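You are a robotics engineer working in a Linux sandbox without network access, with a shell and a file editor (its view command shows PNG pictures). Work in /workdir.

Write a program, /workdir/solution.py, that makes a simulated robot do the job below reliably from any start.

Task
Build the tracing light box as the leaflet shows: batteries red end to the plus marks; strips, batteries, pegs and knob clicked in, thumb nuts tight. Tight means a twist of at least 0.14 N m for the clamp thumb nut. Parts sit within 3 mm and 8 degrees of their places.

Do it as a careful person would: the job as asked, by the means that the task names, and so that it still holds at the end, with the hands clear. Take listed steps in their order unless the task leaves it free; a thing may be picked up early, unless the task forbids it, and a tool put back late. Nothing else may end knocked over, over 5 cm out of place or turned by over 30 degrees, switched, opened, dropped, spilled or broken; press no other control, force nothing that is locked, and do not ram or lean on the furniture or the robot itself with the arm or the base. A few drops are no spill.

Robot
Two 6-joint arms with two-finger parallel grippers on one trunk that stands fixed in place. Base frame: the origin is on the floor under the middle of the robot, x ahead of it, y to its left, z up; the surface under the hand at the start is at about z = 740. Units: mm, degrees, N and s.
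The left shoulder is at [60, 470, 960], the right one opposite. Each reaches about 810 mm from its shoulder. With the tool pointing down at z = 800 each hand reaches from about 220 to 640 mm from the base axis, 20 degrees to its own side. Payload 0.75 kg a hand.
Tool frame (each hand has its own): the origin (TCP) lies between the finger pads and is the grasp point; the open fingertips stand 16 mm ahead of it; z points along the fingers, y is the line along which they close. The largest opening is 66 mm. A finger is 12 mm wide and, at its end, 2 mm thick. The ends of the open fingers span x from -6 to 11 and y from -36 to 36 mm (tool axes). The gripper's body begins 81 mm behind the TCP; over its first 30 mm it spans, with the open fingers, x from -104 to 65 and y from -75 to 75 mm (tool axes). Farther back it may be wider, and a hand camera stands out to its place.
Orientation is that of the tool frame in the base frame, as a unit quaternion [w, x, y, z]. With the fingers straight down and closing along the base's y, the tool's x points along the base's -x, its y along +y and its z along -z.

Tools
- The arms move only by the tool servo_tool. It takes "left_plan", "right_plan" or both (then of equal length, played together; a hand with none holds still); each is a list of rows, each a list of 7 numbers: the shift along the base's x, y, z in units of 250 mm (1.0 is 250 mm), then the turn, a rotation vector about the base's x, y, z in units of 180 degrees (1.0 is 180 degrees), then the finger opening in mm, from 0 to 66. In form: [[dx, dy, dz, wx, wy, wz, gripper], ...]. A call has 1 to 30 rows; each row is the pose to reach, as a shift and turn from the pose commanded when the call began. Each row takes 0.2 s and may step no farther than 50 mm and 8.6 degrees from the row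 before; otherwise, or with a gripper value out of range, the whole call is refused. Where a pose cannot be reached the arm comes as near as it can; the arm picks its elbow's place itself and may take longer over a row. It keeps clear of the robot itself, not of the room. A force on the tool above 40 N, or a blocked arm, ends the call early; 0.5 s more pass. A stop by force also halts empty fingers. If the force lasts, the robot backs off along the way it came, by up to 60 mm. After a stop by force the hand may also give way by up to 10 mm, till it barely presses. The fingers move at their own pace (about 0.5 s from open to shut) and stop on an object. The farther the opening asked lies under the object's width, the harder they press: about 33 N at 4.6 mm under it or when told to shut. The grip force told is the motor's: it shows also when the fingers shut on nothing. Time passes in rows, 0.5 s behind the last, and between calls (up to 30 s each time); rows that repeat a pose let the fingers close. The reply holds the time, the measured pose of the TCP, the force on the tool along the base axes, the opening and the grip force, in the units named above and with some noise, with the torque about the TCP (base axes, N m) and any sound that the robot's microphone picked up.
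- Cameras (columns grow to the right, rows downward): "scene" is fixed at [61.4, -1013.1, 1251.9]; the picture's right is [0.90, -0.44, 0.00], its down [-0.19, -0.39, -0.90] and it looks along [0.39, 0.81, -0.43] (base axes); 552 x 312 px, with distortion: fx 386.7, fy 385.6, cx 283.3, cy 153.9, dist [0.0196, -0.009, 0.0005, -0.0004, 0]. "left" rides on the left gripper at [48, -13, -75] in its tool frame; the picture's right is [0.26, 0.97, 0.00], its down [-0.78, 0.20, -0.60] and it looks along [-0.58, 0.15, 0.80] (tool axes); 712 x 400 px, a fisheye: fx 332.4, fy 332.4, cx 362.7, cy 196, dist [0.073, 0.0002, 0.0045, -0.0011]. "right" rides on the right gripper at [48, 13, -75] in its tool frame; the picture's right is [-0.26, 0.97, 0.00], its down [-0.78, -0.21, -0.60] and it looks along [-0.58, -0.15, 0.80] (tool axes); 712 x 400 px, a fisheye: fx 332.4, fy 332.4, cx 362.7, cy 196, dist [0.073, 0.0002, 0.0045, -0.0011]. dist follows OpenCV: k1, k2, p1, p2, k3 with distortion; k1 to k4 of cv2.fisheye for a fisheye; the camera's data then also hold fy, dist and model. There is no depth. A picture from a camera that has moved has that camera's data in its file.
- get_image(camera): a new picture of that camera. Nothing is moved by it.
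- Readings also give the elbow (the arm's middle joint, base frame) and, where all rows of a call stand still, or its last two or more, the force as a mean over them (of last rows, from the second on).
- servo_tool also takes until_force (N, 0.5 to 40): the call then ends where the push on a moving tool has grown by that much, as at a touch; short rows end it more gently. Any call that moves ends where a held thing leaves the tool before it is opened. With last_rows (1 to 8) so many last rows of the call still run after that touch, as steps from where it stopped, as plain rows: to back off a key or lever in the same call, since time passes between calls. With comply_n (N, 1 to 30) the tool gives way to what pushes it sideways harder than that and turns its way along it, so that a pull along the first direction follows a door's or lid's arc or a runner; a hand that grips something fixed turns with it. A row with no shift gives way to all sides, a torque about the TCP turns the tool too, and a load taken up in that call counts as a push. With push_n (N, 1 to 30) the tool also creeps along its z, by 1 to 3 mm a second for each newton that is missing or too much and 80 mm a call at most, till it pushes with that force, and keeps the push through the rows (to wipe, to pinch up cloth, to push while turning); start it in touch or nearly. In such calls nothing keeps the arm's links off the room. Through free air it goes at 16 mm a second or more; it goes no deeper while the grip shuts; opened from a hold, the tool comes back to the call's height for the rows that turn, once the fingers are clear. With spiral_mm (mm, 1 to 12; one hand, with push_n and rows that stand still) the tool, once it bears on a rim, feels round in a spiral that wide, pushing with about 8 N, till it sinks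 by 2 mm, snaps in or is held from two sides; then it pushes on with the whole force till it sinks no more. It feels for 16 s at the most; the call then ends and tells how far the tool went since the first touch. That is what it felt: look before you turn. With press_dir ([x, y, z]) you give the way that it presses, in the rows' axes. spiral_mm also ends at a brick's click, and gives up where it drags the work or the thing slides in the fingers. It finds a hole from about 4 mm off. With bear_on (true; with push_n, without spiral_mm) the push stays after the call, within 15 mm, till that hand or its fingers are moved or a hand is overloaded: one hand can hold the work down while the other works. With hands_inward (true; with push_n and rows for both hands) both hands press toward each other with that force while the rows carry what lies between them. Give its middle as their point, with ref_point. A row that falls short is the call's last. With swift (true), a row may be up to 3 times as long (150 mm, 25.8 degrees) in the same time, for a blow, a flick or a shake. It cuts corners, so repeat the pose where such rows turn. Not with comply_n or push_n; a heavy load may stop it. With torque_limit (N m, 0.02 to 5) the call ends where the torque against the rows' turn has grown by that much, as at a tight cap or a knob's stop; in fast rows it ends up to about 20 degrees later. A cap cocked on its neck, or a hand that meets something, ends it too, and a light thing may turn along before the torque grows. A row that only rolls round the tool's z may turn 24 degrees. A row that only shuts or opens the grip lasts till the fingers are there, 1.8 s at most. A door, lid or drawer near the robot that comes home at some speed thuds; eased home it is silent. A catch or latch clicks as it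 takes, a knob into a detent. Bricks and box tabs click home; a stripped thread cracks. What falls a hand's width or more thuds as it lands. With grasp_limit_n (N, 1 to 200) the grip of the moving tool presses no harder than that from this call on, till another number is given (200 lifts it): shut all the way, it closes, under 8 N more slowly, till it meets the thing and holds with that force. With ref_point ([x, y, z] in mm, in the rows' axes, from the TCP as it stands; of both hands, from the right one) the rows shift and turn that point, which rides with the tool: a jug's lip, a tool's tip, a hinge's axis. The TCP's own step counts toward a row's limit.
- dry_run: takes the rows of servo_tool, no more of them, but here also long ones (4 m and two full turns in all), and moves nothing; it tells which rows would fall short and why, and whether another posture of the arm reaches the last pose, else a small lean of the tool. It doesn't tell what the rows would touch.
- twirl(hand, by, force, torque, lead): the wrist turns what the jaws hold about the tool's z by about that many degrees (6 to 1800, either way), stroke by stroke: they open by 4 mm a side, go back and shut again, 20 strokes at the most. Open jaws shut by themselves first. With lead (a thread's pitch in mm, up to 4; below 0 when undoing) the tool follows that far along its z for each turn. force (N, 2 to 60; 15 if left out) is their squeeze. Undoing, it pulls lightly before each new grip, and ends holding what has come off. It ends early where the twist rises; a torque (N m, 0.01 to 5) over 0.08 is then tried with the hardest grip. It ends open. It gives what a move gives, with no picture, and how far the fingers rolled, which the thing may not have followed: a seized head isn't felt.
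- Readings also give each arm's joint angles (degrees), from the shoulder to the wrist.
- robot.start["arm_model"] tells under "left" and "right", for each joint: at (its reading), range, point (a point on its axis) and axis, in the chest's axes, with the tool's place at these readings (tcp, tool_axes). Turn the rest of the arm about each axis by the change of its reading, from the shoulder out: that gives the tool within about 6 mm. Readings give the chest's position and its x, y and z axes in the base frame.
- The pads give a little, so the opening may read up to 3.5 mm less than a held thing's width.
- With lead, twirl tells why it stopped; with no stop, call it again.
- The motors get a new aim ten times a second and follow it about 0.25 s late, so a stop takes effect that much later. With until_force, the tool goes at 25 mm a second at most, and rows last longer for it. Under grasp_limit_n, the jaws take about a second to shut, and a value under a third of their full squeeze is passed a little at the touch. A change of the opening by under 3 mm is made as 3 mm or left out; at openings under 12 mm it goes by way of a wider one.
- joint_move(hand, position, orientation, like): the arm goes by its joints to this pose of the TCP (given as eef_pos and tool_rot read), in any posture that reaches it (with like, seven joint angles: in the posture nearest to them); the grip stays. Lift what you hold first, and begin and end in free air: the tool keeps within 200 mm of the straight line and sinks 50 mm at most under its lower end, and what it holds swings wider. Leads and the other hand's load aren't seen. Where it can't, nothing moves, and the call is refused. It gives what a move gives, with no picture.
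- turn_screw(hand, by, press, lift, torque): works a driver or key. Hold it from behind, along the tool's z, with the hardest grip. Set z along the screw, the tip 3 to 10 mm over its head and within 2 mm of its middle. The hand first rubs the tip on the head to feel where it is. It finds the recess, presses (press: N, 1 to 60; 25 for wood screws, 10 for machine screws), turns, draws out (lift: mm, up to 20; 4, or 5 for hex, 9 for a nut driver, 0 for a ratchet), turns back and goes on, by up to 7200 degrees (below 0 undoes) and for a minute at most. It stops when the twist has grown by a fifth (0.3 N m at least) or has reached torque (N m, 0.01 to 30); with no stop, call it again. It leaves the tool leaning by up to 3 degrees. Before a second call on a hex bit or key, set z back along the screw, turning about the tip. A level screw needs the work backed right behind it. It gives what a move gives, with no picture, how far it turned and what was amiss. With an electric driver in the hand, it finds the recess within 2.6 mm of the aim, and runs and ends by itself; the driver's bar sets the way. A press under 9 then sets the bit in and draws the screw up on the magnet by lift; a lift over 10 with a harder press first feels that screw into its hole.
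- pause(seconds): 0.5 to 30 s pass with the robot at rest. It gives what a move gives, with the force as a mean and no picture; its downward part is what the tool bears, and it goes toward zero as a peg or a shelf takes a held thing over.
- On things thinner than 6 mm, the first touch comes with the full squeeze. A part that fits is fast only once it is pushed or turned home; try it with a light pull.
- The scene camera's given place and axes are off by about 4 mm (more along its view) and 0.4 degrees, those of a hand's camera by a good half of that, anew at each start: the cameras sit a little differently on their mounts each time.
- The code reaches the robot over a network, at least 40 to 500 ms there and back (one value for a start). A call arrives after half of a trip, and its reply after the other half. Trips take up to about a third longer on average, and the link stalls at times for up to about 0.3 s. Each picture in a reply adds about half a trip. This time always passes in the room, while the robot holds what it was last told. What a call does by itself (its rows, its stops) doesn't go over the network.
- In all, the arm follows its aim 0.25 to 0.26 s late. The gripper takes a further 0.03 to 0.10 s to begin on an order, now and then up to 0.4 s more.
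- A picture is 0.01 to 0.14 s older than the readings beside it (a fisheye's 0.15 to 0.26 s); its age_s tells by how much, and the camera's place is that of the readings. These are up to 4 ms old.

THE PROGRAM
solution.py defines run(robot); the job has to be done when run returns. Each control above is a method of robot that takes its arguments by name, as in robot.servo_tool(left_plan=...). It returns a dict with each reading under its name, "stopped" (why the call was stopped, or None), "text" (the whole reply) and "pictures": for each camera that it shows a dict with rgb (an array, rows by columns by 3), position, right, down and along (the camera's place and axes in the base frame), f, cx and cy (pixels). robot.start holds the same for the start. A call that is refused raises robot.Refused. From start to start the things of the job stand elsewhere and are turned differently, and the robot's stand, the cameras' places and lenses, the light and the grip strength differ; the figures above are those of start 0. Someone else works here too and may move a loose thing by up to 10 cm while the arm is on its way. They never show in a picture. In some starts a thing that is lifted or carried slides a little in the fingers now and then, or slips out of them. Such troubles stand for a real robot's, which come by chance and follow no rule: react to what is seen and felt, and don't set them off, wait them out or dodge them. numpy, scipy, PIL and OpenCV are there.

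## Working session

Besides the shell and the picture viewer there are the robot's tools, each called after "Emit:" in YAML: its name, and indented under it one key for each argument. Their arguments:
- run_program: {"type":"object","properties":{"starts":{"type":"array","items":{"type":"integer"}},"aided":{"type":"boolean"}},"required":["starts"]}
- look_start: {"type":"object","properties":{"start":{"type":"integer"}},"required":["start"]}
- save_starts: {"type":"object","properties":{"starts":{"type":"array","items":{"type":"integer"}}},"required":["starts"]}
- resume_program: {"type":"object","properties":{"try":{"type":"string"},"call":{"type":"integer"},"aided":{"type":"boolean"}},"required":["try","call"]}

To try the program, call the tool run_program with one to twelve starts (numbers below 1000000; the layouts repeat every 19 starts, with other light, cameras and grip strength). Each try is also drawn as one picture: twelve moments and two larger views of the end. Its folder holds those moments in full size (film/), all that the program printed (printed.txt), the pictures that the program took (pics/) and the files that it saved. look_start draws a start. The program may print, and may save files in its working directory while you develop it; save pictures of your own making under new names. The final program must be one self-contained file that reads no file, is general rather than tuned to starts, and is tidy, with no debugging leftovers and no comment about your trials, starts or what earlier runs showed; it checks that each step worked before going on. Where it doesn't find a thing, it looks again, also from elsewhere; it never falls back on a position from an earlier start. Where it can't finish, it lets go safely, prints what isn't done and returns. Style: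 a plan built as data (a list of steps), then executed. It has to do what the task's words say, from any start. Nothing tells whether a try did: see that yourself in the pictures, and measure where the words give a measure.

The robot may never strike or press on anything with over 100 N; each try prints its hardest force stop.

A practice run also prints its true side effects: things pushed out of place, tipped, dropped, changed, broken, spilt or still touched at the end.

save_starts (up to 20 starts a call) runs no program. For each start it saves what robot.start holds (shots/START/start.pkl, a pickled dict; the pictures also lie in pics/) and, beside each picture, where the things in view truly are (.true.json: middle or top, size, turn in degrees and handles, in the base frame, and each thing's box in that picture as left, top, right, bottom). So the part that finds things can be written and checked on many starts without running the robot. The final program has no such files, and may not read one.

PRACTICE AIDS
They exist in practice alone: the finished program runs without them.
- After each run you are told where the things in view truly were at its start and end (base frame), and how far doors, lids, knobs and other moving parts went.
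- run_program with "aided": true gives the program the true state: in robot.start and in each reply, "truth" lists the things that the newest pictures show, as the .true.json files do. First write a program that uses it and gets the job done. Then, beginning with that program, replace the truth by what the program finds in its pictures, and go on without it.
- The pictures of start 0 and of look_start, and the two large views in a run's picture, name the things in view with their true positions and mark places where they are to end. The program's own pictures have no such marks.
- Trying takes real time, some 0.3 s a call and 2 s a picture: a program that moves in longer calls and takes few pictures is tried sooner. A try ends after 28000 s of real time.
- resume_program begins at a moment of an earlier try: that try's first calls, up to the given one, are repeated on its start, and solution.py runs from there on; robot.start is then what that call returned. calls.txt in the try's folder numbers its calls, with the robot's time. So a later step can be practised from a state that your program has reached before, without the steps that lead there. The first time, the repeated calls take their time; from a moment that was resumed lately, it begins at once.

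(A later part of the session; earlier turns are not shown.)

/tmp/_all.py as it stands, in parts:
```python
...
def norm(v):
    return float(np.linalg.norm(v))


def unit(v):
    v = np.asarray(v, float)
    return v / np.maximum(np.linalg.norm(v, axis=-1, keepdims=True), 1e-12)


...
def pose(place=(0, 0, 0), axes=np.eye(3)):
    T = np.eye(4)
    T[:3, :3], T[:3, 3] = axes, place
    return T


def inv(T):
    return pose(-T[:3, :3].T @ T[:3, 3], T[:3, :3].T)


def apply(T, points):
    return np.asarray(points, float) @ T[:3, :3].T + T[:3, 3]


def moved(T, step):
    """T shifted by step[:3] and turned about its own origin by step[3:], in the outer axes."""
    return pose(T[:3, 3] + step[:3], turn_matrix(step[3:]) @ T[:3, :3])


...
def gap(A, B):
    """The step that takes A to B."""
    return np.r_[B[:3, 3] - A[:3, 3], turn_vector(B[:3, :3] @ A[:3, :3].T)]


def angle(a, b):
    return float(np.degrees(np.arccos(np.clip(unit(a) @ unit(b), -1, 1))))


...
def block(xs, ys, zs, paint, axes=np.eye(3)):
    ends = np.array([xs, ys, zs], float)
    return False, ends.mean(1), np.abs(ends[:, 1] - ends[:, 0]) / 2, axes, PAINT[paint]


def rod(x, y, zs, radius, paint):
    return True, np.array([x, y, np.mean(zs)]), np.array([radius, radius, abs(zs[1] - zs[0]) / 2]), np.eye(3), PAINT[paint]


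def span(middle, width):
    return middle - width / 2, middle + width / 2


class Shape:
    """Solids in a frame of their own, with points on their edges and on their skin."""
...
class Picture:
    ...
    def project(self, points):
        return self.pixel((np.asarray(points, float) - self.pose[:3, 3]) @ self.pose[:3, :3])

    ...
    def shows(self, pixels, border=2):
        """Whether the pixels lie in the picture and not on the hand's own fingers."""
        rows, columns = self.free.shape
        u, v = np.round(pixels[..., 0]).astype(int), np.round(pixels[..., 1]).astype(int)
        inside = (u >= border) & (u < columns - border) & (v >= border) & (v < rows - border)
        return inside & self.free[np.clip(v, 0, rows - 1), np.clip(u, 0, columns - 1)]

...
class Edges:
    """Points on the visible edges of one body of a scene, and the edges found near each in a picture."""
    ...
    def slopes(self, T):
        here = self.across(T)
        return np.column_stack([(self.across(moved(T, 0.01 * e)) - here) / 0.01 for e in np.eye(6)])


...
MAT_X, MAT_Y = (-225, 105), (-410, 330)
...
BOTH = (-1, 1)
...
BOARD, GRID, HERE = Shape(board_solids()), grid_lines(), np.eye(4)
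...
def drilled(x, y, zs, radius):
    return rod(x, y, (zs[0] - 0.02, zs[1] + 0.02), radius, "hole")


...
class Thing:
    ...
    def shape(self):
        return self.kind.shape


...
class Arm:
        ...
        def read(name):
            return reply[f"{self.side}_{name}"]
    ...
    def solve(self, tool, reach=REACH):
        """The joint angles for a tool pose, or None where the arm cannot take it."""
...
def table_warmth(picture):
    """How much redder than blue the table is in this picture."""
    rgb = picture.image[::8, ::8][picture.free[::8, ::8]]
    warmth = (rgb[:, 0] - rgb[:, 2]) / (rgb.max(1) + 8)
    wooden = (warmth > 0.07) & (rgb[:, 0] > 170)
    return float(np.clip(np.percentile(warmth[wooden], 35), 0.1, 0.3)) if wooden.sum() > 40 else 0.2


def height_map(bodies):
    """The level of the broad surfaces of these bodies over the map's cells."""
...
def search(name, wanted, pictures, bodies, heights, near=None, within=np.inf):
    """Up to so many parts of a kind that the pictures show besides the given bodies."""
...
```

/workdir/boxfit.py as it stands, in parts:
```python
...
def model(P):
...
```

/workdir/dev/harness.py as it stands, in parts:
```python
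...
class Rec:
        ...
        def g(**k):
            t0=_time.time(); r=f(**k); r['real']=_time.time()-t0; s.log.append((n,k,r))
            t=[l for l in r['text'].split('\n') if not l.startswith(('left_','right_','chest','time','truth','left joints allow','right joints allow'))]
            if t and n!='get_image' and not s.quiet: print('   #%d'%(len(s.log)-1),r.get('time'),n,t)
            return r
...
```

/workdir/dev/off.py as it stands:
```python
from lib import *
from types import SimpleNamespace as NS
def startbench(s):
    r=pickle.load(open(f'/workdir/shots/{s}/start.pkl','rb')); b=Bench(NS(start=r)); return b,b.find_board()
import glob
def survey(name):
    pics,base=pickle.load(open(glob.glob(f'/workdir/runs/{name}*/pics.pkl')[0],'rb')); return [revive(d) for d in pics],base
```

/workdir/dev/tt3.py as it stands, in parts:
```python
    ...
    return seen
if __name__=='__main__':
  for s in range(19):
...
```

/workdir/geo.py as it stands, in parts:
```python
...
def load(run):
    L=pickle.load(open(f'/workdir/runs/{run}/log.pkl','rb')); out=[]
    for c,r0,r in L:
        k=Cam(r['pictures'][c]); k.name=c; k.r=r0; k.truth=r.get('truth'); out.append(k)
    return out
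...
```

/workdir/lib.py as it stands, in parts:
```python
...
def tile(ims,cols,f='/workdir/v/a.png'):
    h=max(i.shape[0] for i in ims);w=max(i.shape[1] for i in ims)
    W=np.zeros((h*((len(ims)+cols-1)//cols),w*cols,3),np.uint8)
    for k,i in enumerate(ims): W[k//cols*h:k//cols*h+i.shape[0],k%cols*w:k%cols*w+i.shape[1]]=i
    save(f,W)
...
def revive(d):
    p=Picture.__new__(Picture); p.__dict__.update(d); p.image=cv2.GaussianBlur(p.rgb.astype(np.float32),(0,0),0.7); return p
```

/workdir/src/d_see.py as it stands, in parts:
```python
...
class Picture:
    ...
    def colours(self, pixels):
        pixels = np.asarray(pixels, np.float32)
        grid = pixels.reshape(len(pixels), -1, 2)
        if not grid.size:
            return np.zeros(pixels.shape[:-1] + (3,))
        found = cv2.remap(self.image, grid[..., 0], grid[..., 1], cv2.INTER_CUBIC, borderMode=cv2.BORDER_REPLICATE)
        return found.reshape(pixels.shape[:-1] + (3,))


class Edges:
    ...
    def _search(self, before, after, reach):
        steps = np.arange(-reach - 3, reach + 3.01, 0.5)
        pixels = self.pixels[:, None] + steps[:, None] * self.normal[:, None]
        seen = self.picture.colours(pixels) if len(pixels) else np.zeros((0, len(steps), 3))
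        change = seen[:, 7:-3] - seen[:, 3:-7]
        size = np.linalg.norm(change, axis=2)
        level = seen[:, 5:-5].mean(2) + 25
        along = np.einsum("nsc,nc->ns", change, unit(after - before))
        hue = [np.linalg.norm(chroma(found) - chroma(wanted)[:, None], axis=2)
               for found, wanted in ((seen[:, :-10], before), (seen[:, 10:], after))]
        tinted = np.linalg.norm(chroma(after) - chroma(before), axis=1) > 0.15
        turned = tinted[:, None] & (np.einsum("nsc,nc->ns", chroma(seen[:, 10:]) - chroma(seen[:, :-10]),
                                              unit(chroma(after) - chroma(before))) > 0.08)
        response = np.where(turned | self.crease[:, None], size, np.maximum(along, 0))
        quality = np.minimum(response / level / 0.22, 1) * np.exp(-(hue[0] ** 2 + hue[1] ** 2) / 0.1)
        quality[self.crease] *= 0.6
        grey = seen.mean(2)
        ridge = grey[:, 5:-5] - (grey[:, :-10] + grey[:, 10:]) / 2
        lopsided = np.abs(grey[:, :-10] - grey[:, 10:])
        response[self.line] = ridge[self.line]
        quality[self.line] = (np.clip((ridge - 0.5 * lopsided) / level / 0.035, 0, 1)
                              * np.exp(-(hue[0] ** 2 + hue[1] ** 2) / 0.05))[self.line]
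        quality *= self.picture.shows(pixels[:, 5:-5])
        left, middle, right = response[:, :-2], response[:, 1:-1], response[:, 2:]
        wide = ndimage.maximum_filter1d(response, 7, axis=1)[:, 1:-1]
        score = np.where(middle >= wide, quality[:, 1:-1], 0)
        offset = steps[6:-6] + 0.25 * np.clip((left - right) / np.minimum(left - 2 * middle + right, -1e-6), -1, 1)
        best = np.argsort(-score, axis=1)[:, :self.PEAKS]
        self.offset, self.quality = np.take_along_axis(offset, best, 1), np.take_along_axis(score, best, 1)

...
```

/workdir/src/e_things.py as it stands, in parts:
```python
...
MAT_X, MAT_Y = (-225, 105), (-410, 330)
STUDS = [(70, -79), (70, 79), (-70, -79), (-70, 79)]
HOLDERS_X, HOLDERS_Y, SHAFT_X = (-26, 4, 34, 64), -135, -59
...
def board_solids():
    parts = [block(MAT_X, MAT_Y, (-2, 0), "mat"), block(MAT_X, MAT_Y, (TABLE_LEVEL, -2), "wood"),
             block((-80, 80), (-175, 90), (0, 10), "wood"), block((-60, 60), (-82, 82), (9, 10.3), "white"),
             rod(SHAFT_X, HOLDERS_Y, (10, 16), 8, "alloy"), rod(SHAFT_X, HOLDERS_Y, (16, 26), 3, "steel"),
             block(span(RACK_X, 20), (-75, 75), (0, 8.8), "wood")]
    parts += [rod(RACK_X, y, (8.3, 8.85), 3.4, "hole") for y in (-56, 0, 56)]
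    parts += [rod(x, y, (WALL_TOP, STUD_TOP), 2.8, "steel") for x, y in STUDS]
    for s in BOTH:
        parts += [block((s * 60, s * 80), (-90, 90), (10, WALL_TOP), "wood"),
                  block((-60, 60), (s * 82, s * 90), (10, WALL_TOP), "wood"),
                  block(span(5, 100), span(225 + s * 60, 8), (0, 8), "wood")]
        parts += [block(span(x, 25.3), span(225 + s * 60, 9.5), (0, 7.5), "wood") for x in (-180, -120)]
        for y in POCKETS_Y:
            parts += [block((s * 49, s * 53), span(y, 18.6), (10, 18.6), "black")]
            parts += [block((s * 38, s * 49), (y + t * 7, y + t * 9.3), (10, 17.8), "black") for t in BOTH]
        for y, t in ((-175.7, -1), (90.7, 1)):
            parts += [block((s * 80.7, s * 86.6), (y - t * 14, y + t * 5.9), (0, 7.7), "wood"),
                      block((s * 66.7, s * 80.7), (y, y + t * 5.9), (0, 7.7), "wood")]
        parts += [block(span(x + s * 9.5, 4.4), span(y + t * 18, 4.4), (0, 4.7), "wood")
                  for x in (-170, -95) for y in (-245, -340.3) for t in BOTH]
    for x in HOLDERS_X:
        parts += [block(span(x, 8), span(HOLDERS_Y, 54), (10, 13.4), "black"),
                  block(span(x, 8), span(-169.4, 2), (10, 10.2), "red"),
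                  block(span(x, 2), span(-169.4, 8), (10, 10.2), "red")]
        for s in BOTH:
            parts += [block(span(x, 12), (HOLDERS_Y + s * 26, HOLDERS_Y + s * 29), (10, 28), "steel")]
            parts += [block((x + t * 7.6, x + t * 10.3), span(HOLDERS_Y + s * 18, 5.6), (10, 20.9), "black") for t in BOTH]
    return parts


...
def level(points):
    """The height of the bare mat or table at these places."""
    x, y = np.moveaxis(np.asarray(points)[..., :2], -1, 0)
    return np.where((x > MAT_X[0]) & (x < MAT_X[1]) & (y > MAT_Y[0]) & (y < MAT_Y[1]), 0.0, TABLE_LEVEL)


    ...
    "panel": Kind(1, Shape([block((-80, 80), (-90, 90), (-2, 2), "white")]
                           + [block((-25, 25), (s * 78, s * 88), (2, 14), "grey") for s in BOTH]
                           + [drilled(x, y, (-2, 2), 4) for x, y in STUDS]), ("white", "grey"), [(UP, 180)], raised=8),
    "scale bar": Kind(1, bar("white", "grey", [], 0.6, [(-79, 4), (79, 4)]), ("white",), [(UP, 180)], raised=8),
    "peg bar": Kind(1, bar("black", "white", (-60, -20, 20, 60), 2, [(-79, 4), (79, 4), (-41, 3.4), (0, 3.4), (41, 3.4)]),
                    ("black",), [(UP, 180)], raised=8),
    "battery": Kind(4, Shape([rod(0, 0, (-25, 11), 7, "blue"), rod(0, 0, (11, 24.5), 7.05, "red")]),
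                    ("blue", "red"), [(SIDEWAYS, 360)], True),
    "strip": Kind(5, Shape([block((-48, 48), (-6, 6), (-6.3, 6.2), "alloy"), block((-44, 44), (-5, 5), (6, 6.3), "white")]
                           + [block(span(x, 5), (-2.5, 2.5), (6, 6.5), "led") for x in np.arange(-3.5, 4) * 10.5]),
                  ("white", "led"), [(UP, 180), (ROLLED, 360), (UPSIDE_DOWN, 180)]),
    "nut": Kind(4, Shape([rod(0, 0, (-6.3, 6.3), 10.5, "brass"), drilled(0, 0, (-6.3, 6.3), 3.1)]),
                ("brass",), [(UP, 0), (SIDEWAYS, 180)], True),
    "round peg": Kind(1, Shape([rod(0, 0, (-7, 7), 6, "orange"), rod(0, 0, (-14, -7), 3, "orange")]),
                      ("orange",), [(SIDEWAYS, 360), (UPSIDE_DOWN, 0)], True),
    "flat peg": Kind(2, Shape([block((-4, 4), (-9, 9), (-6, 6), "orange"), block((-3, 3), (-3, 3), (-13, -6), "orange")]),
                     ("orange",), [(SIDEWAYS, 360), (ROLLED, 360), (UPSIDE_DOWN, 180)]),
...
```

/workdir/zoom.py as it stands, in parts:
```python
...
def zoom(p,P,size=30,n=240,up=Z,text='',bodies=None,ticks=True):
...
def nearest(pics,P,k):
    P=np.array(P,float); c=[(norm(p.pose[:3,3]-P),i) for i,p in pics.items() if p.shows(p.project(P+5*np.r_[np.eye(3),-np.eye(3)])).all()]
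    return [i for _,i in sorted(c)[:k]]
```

```bash
cd /workdir; sed -i 's/        grid = pixels.reshape(len(pixels), -1, 2)\n        if not grid.size:/XX/' src/d_see.py; python - <<'E'
s=open('/workdir/src/d_see.py').read()
s=s.replace("""        grid = pixels.reshape(len(pixels), -1, 2)
        if not grid.size:
            return np.zeros(pixels.shape[:-1] + (3,))
""","""        if not pixels.size:
            return np.zeros(pixels.shape[:-1] + (3,))
        grid = pixels.reshape(len(pixels), -1, 2)
""").replace("seen = self.picture.colours(pixels) if len(pixels) else np.zeros((0, len(steps), 3))","seen = self.picture.colours(pixels)")
open('/workdir/src/d_see.py','w').write(s)
E
cat > dev/parts0.py <<'E'
from off import *
from zoom import *
d,_=pickle.load(open('/workdir/runs/008_start0/pics.pkl','rb')); ps=[revive(x) for x in d]
for p in ps: p.warmth=table_warmth(p)
ps=[p for p in ps if p.match>.3]
bodies=[(BOARD,HERE)]; H=height_map(bodies); found=[]
for n,spots in (('panel',[(31,303)]),('scale bar',[(-180,225)]),('peg bar',[(-120,225)]),('battery',[(-136,-307)]),('strip',[(25,-225)]),('nut',[(-107,-58),(-106,76),(40,137)]),('flat peg',[(-157,52),(-214,13),(-212,201)]),('round peg',[(-157,52),(-214,13),(-212,201)]),('knob',[(-218,-435)])):
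    for s in spots:
        f=search(n,1,ps,bodies,H,np.r_[s,0],25)
        for w,t in f: print(n,s,round(w,2),t.pose[:3,3],angle(t.pose[:3,2],Z)); found.append((n,t.pose,w))
pickle.dump(found,open('/tmp/f0.pkl','wb'))
E
./py dev/parts0.py
```

```text
panel (31, 303) 1.1 [ 29.61 302.02  11.42] 3.7014799341461004
scale bar (-180, 225) 1.21 [-179.8   225.39   11.83] 0.3534185894325451
peg bar (-120, 225) 1.22 [-119.83  225.23   11.87] 2.6429361523261967
battery (-136, -307) 1.24 [-136.04 -306.83    6.56] 90.09973203391952
strip (25, -225) 1.38 [  25.5  -224.65    6.69] 0.8759039535904036
nut (-107, -58) 1.12 [-107.02  -58.08    5.48] 1.3330861281183761
nut (-106, 76) 1.11 [-105.74   76.12    5.84] 0.26139756584694196
nut (40, 137) 1.2 [ 40.34 136.89   5.64] 0.3037899246334056
flat peg (-157, 52) 1.04 [-158.     54.51    3.47] 91.96954802667405
flat peg (-214, 13) 0.74 [-212.06   22.9     3.48] 90.51147935311458
flat peg (-212, 201) 0.93 [-210.77  206.62    8.03] 90.32953186477627
round peg (-157, 52) 0.83 [-159.14   55.55    4.69] 92.07736775719393
round peg (-212, 201) 1.0 [-210.33  204.63    5.31] 96.25623655184967
```

```bash
cd /workdir; cat > /tmp/s.py <<'E'
from off import *
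from zoom import *
d,_=pickle.load(open('/workdir/runs/008_start0/pics.pkl','rb')); ps={i:revive(x) for i,x in enumerate(d)}
ims=[]
for P,size in (((-158,53,4),36),((-211,204,6),36),((-218,-435,0),40),((-107,-58,6),36),((-136,-307,7),70),((25,-225,6),110)):
    for i in nearest(ps,P,5): ims.append(zoom(ps[i],P,size,220,text=str(i)))
    while len(ims)%5: ims.append(ims[-1]*0)
tile(ims,5)
E
./py /tmp/s.py
```

```text
(no output)
```

View /workdir/v/a.png

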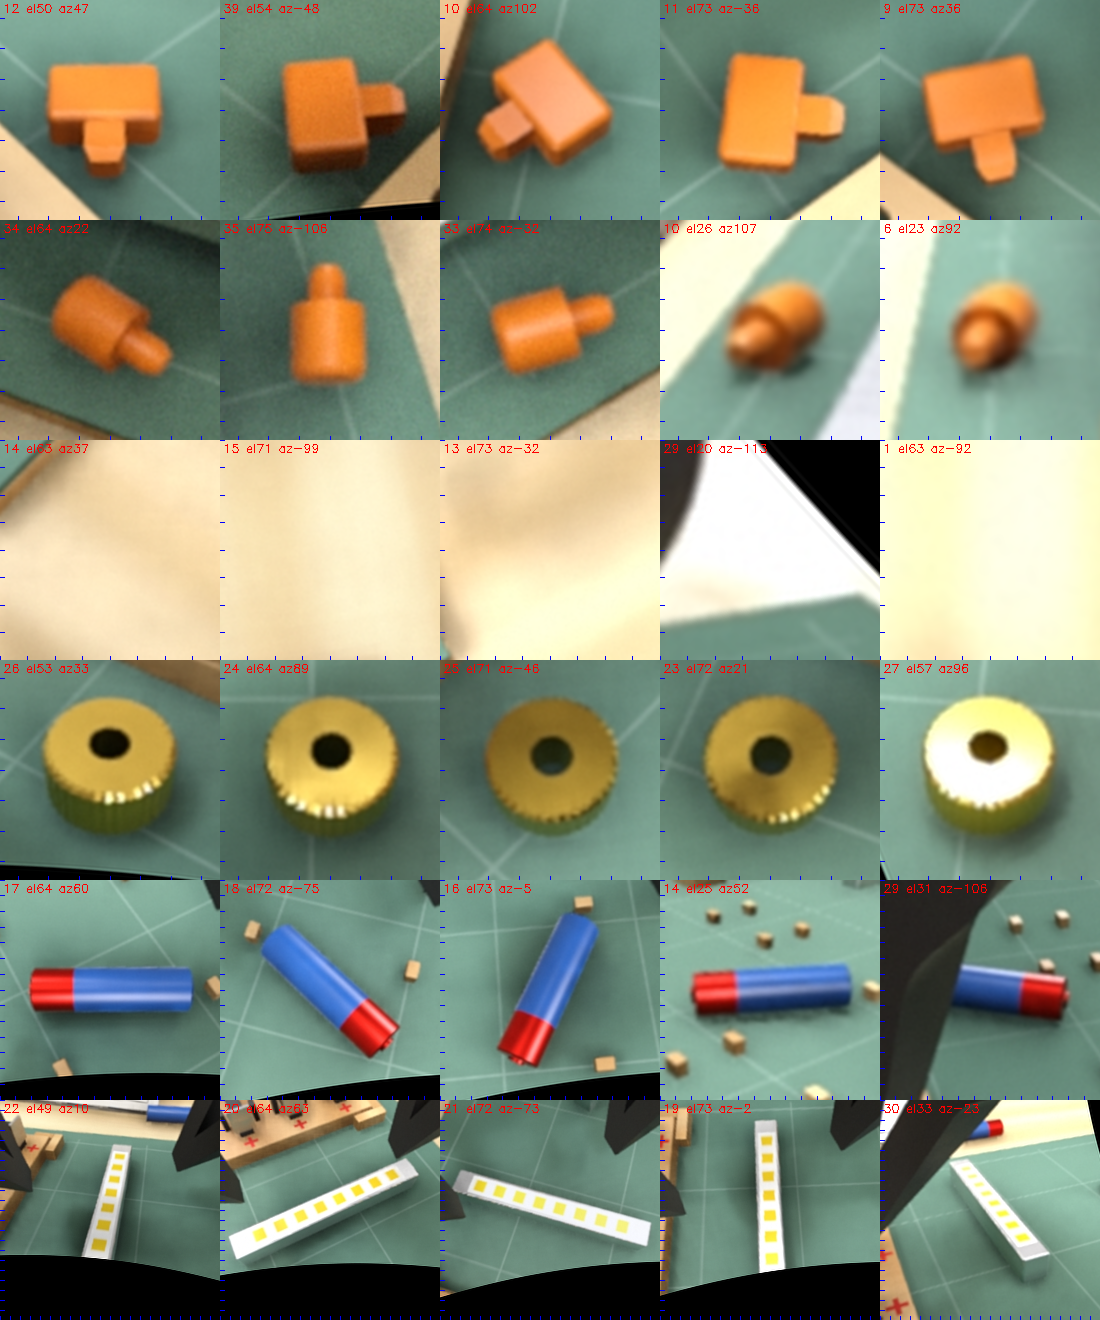

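```bash
cd /workdir; cat > dev/dimfit.py <<'E'
from off import *
from zoom import *
def dimfit(model,P,inst,ps,others,k=6,reaches=(8,6,4,3,3,3),sp=(1,1,1,3,3,3),fixed=False):
    P=dict(P); names=list(P); inst=[T.copy() for T in inst]; T0=[T.copy() for T in inst]; pd=dict(enumerate(ps))
    for reach in reaches:
        sh=Shape(model(NS(**P))); ds=[]
        for n in names:
            s2=model(NS(**{**P,n:P[n]+.01})); ds.append((np.array([s[1] for s in s2])-sh.middle,np.array([s[2] for s in s2])-sh.half))
        N=len(names)+6*len(inst); Hs=np.zeros((N,N)); g=np.zeros(N); ms=[]
        for m,T in enumerate(inst):
            for i in nearest(pd,T[:3,3],k):
                p=ps[i]; e=Edges(p,[(sh,T)]+others,0,reach,None,3)
                if len(e.local)<5: continue
                Jc=e.slopes(T); J=np.zeros((len(Jc),N)); J[:,len(names)+6*m:][:,:6]=Jc
                Jp=np.stack([((p.project(apply(T,e.local+.01*a))-e.pixels)*e.normal).sum(1)/.01 for a in np.eye(3)],1)
                J[:,:len(names)]=np.stack([(Jp*(dm[e.solid]+e.scaled*dh[e.solid])).sum(1)/.01 for dm,dh in ds],1)
                sc=max(reach/2.5,.8); like=e.quality*np.exp(-.5*(e.offset/sc)**2); sha=like/(like.sum(1,keepdims=True)+.15); w=sha.sum(1); r=(sha*e.offset).sum(1)/(w+1e-9)
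                ms.append(like.max(1).mean())
                Jn=Jc[:,:3]; A=Jn.T@(Jn*w[:,None])+np.eye(3)*12; Bm=Jn.T@(J*w[:,None])
                Hs+=J.T@(J*w[:,None])-Bm.T@np.linalg.solve(A,Bm); g+=J.T@(w*r)-Bm.T@np.linalg.solve(A,Jn.T@(w*r))
        st=np.r_[np.ones(len(names))*2,np.tile(1/np.array(sp,float)**2,len(inst))]
        g[len(names):]+=st[len(names):]*np.concatenate([gap(T,t) for T,t in zip(inst,T0)])
        d=np.linalg.solve(Hs+np.diag(st),g); sd=np.sqrt(np.diag(np.linalg.inv(Hs+np.diag(st)*.3)))
        for n,v in zip(names,d): P[n]+=v
        inst=[moved(T,d[len(names)+6*m:][:6]) for m,T in enumerate(inst)]
    print(' '.join(f'{n}={P[n]:.2f}'+('?' if s>.2 else '') for n,s in zip(names,sd)),'match %.2f'%np.mean(ms),[(T[:3,3].round(1),round(angle(T[:3,2],Z),1)) for T in inst])
    return Shape(model(NS(**P)),.7),inst
if __name__=='__main__':
    d,_=pickle.load(open('/workdir/runs/008_start0/pics.pkl','rb')); ps=[revive(x) for x in d]; ps=[p for p in ps if p.match>.3]
    F=pickle.load(open('/tmp/f0.pkl','rb')); O=[(BOARD,HERE)]; ims=[]
    def show(r,size,k=3,n=260):
        for i in nearest(dict(enumerate(ps)),r[1][0][:3,3],k): ims.append(zoom(ps[i],r[1][0][:3,3],size,n,bodies=[(r[0],r[1][0])]))
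    show(dimfit(lambda p:[block((-p.x,p.x),(-p.y,p.y),(-p.z,p.z),'orange'),block((-p.a,p.a),(-p.b,p.b),(-p.l,-p.z),'orange')],dict(x=4,y=9,z=6,a=3,b=3,l=13),[F[8][1]],ps,O),36,2)
    show(dimfit(lambda p:[rod(0,0,(-p.z,p.z),p.r,'orange'),rod(0,0,(-p.l,-p.z),p.a,'orange')],dict(r=6,z=7,a=3,l=14),[F[12][1]],ps,O,3),36,2)
    show(dimfit(lambda p:[rod(0,0,(-p.z,p.z),p.r,'brass'),drilled(0,0,(-p.z,p.z),p.a)],dict(r=10.5,z=6.3,a=3.1),[F[k][1] for k in(5,6,7)],ps,O),36,1)
    show(dimfit(lambda p:[rod(0,0,(-p.z,p.m),p.r,'blue'),rod(0,0,(p.m,p.z),p.r+.05,'red')],dict(r=7,z=25,m=11),[F[3][1]],ps,O,3),64,1)
    show(dimfit(lambda p:[block((-p.x,p.x),(-p.y,p.y),(-p.z,p.z),'alloy'),block((-p.a,p.a),(-p.b,p.b),(p.z-.2,p.z+.1),'white')]+[block(span(x,p.w),(-p.w/2,p.w/2),(p.z,p.z+.3),'led') for x in np.arange(-3.5,4)*p.p],dict(x=48,y=6,z=6.3,a=44,b=5,w=5,p=10.5),[F[4][1]],ps,O,4),110,2)
    show(dimfit(lambda p:[block((-p.x,p.x),(-p.y,p.y),(-4,4),'black')]+[drilled(0,y,(-4,4),r) for y,r in[(-p.s,p.R),(p.s,p.R),(-p.h,p.r),(0,p.r),(p.h,p.r)]]+[block((-p.t,p.t),span(y,p.w),(3.9,4.03),'white') for y in(-p.v,-p.u,p.u,p.v)],dict(x=10,y=90,s=79,R=4,h=41,r=3.4,t=8,w=2,u=20,v=60),[F[2][1]],ps,O,8),190,2)
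    T=pose((31,303,7),F[0][1][:3,:3])
    show(dimfit(lambda p:[block((-p.x,p.x),(-p.y,p.y),(-p.z,p.z),'white')]+[block((-p.a,p.a),(s*p.b,s*p.c),(p.z,p.h),'grey') for s in BOTH]+[drilled(x*p.sx,y*p.sy,(-p.z,p.z),p.r) for x in BOTH for y in BOTH],dict(x=80,y=90,z=2,a=25,b=78,c=88,h=14,sx=70,sy=79,r=4),[T],ps,O,12,(20,16,12,10,8,6,4,3,3),(3,3,3,5,5,5)),220,2)
    tile(ims,4)
E
./py dev/dimfit.py
```

```text
x=3.29 y=8.71 z=5.79 a=2.52 b=2.95 l=12.76 match 0.59 [(array([-157.9,   54.5,    4.1]), 89.9)]
r=5.89 z=5.83 a=2.78 l=12.16 match 0.65 [(array([-210.1,  205.8,    5.5]), 94.9)]
r=10.21 z=4.97 a=3.03 match 0.54 [(array([-106.9,  -58. ,    7. ]), 1.1), (array([-105.7,   76.3,    7.3]), 1.9), (array([ 40.2, 137. ,   7.3]), 2.0)]
r=6.82 z=24.39 m=11.59 match 0.66 [(array([-135.5, -307.1,    6.8]), 89.9)]
x=47.05? y=5.79 z=5.76 a=47.69 b=5.73 w=5.23 p=10.04 match 0.80 [(array([  25.3, -224.8,    7. ]), 0.8)]
x=9.81 y=89.64 s=77.93 R=3.55 h=40.02 r=3.33 t=8.30 w=2.13 u=20.05 v=58.19 match 0.82 [(array([-119.9,  225.1,   11.9]), 0.3)]
x=80.55 y=91.02 z=-0.33 a=24.67 b=80.55 c=90.65 h=13.82 sx=71.29? sy=80.08? r=2.40? match 0.66 [(array([ 32. , 302.7,   6.3]), 7.3)]
```

View /workdir/v/a.png

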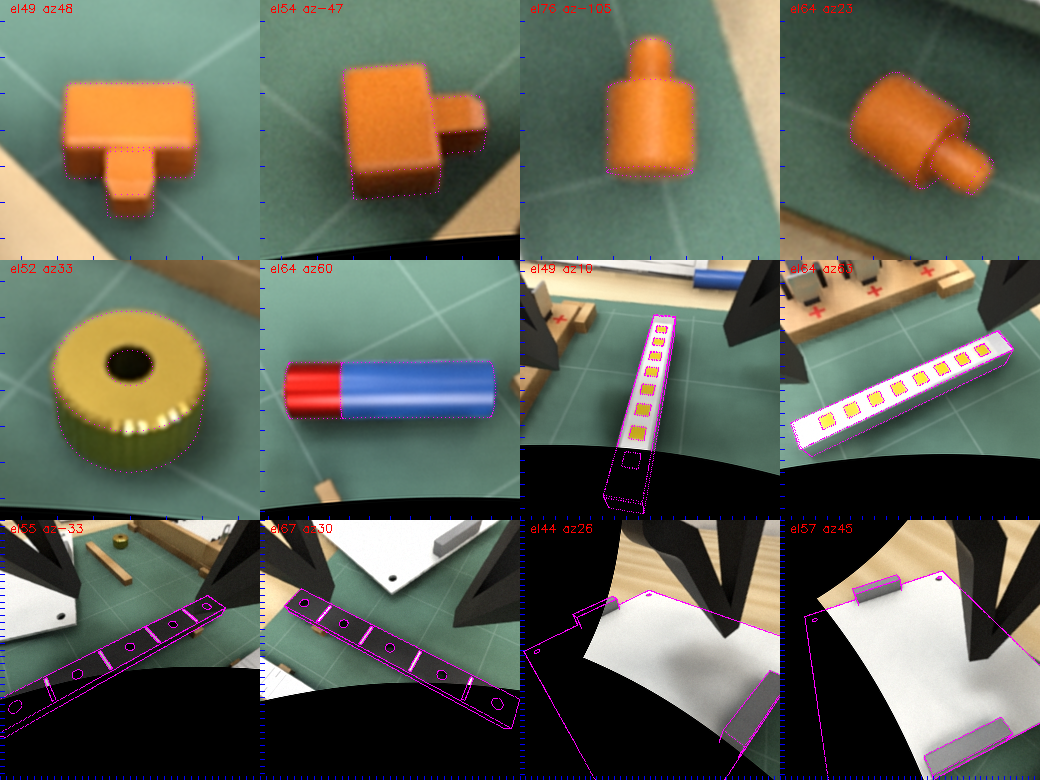

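```bash
cd /workdir; python -c "
import json;P=json.load(open('P.json'));print({k:round(P[k],1) for k in ('sx','sy','stz','H','sz','sr','nz','nr','nx','ny','hx','hp','hy','pitch','ci','co','cx1','cbz','cb','bez','ei','ki','kz','ez')})"
cat > /tmp/s.py <<'E'
from dimfit import *
d,_=pickle.load(open('/workdir/runs/008_start0/pics.pkl','rb')); ps=[revive(x) for x in d]; ps=[p for p in ps if p.match>.3]; pd=dict(enumerate(ps))
for p in ps: p.warmth=table_warmth(p)
f=search('knob',1,ps,[(BOARD,HERE)],height_map([(BOARD,HERE)])); K=f[0][1].pose; print(K[:3,3],K[2,2])
ims=[]
for P,size in ((K[:3,3],40),((-70,-79,40),36),((-70,79,40),36),((-59,-135,18),40),((0,165,4),130)):
    for i in nearest(pd,P,5): ims.append(zoom(ps[i],P,size,220,text=str(i),bodies=[(BOARD,HERE)] if len(ims)%5>2 else None))
    while len(ims)%5: ims.append(ims[-1]*0)
tile(ims,5)
E
./py /tmp/s.py
```

```text
{'sx': 70.0, 'sy': 80.0, 'stz': 52.0, 'H': 29.3, 'sz': 28.0, 'sr': 3.0, 'nz': 15.9, 'nr': 7.9, 'nx': -58.9, 'ny': -134.9, 'hx': -25.8, 'hp': 30.0, 'hy': -134.9, 'pitch': 29.0, 'ci': 7.0, 'co': 9.3, 'cx1': 48.9, 'cbz': 9.2, 'cb': 44.1, 'bez': 13.4, 'ei': 27.0, 'ki': 7.6, 'kz': 20.9, 'ez': 30.0}
[-119.57  303.75    7.21] -0.9951679443041546
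```

View /workdir/v/a.png

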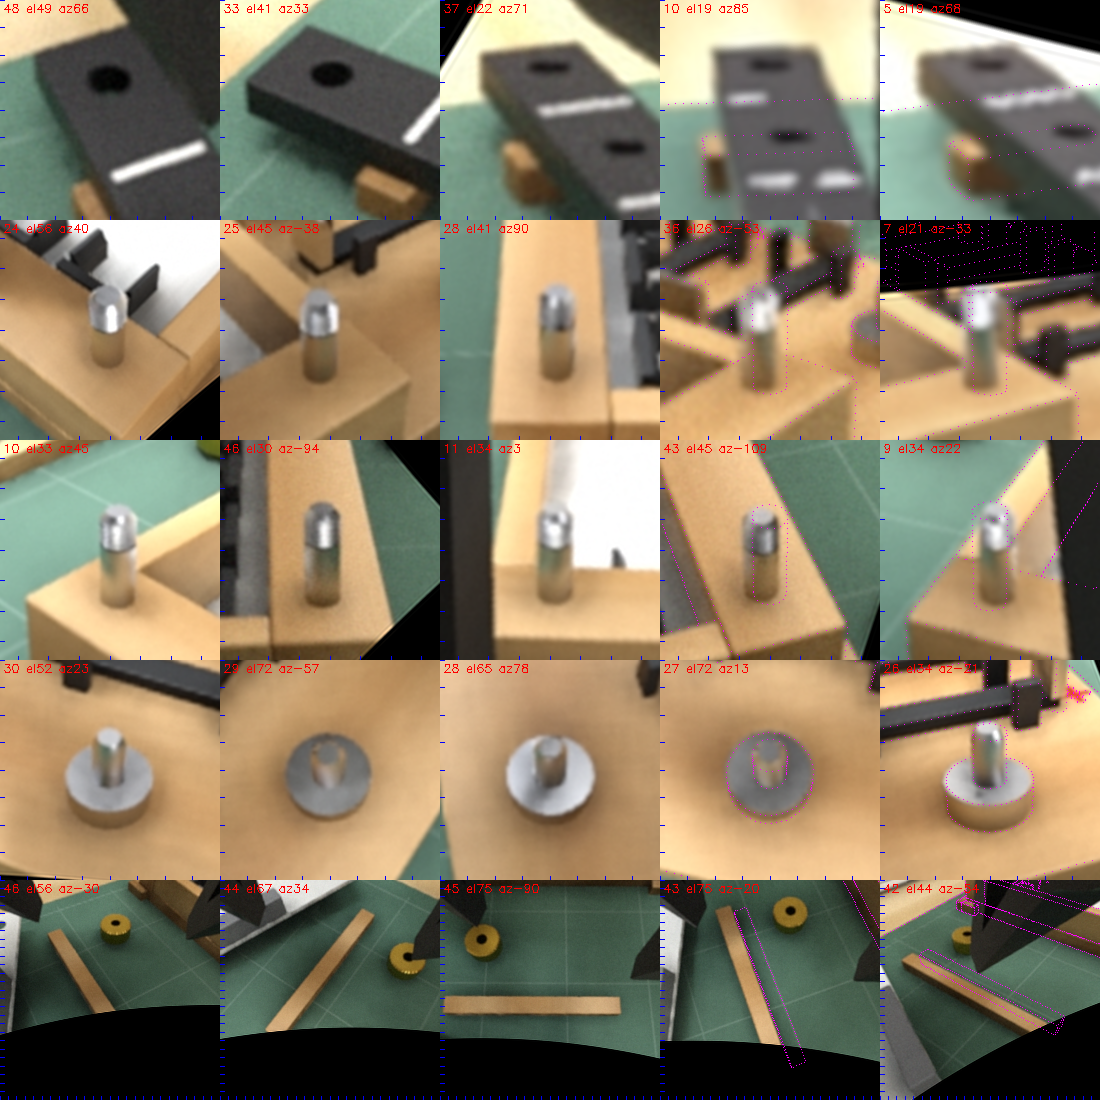

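```bash
cd /workdir; cat > /tmp/s.py <<'E'
from dimfit import *
d,_=pickle.load(open('/workdir/runs/008_start0/pics.pkl','rb')); ps=[revive(x) for x in d]; ps=[p for p in ps if p.match>.3]; pd=dict(enumerate(ps))
mat=[(Shape([block(MAT_X,MAT_Y,(-2,0),'mat')]),HERE)]
r=dimfit(lambda p:[block((p.x0,p.x1),(p.y0,p.y1),(0,p.z),'wood')],dict(x0=-45,x1=55,y0=-4,y1=4,z=8),[pose((5,173,0))],ps,mat,10,(20,16,12,10,8,6,4,3,3),(.01,.01,.01,.01,.01,.01))
ims=[zoom(ps[i],(10,172,4),130,300,bodies=[(r[0],r[1][0])]) for i in nearest(pd,(10,172,4),4)]
for sx,sy in ((-70,-78),(-70,78),(70,78),(70,-78)):
    S=Shape([rod(sx,sy,(29.6,46),3,'steel'),rod(sx,sy,(46,49),1.8,'steel')],.5)
    ims+=[zoom(ps[i],(sx,sy,40),30,300,bodies=[(S,HERE)]) for i in nearest(pd,(sx,sy,40),2)]
tile(ims,4)
E
./py /tmp/s.py
```

```text
x0=-44.62 x1=55.31 y0=-3.00 y1=6.79 z=7.42 match 0.68 [(array([  5., 173.,   0.]), 0.0)]
```

View /workdir/v/a.png

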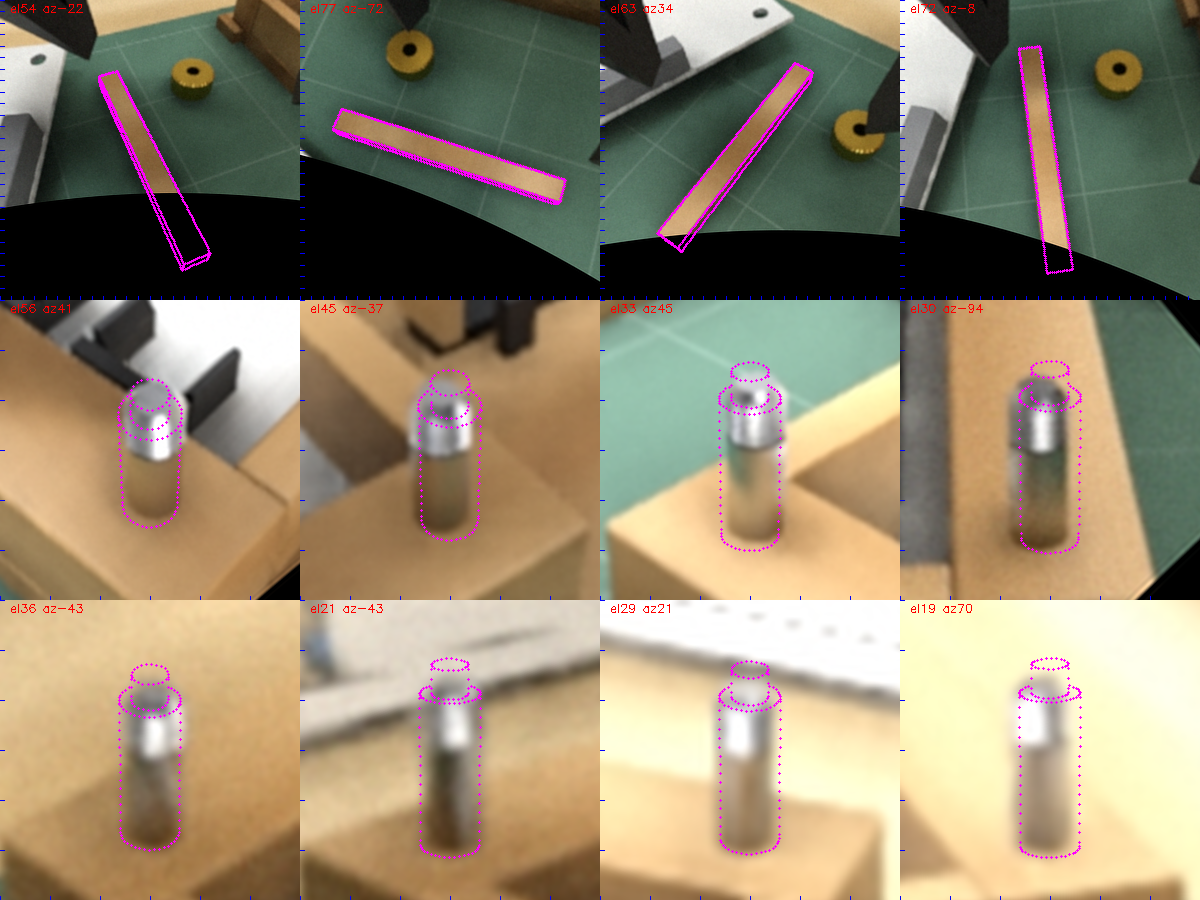

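```bash
cd /workdir; python - <<'E'
s=open('src/e_things.py').read()
s=s.replace("STUDS = [(70, -79), (70, 79), (-70, -79), (-70, 79)]","STUDS = [(70, -78), (70, 78), (-70, -78), (-70, 78)]")
s=s.replace('block(span(5, 100), span(225 + s * 60, 8), (0, 8), "wood")','block(span(10.3, 100), span(225 + s * 50, 9.8), (0, 7.5), "wood")')
s=s.replace('block((-25, 25), (s * 78, s * 88), (2, 14), "grey")','block((-24.8, 24.8), (s * 80, s * 90), (2, 14), "grey")').replace("drilled(x, y, (-2, 2), 4)","drilled(x, y, (-2, 2), 3.5)")
s=s.replace('[(-79, 4), (79, 4)]','[(-78, 3.55), (78, 3.55)]').replace('(-60, -20, 20, 60), 2, [(-79, 4), (79, 4), (-41, 3.4), (0, 3.4), (41, 3.4)]','(-58, -20, 20, 58), 2, [(-78, 3.55), (78, 3.55), (-40, 3.3), (0, 3.3), (40, 3.3)]')
s=s.replace('rod(0, 0, (-25, 11), 7, "blue"), rod(0, 0, (11, 24.5), 7.05, "red")','rod(0, 0, (-24.8, 11.2), 6.9, "blue"), rod(0, 0, (11.2, 24), 6.95, "red")')
s=s.replace('block((-48, 48), (-6, 6), (-6.3, 6.2), "alloy"), block((-44, 44), (-5, 5), (6, 6.3), "white")','block((-47.8, 47.8), (-5.85, 5.85), (-6.3, 6.2), "alloy"), block((-43, 43), (-5.2, 5.2), (6, 6.3), "white")').replace("np.arange(-3.5, 4) * 10.5","np.arange(-3.5, 4) * 10")
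s=s.replace('rod(0, 0, (-6.3, 6.3), 10.5, "brass")','rod(0, 0, (-6.3, 6.3), 10.3, "brass")')
s=s.replace('rod(0, 0, (-7, 7), 6, "orange"), rod(0, 0, (-14, -7), 3, "orange")','rod(0, 0, (-5.9, 5.9), 5.9, "orange"), rod(0, 0, (-12.5, -5.9), 2.8, "orange")')
s=s.replace('block((-4, 4), (-9, 9), (-6, 6), "orange"), block((-3, 3), (-3, 3), (-13, -6), "orange")','block((-3.5, 3.5), (-8.8, 8.8), (-5.9, 5.9), "orange"), block((-2.6, 2.6), (-2.9, 2.9), (-12.7, -5.9), "orange")')
open('src/e_things.py','w').write(s)
E
cat >> zoom.py <<'E'
def ortho(ps,z=6,xs=(-300,300),ys=(-660,520),k=.8):
    G=np.dstack([*np.meshgrid(np.arange(xs[1],xs[0],-1/k),np.arange(ys[1],ys[0],-1/k),indexing='ij')]); G=np.dstack([G,level(G)+z])
    best=np.zeros(G.shape[:2]); im=np.zeros(G.shape,np.uint8)
    for p in ps:
        px=p.project(G); r=G-p.pose[:3,3]; w=p.shows(px)*(-unit(r)[...,2])/np.linalg.norm(r,axis=2); m=w>best; best[m]=w[m]
        im[m]=p.colours(px).clip(0,255)[m]
    return im
E
cat > /tmp/s.py <<'E'
from off import *
from zoom import *
tile([ortho(survey(f'009_start{s}')[0],k=.7) for s in(3,5,2,14)],2)
E
./py /tmp/s.py
```

```text
(no output)
```

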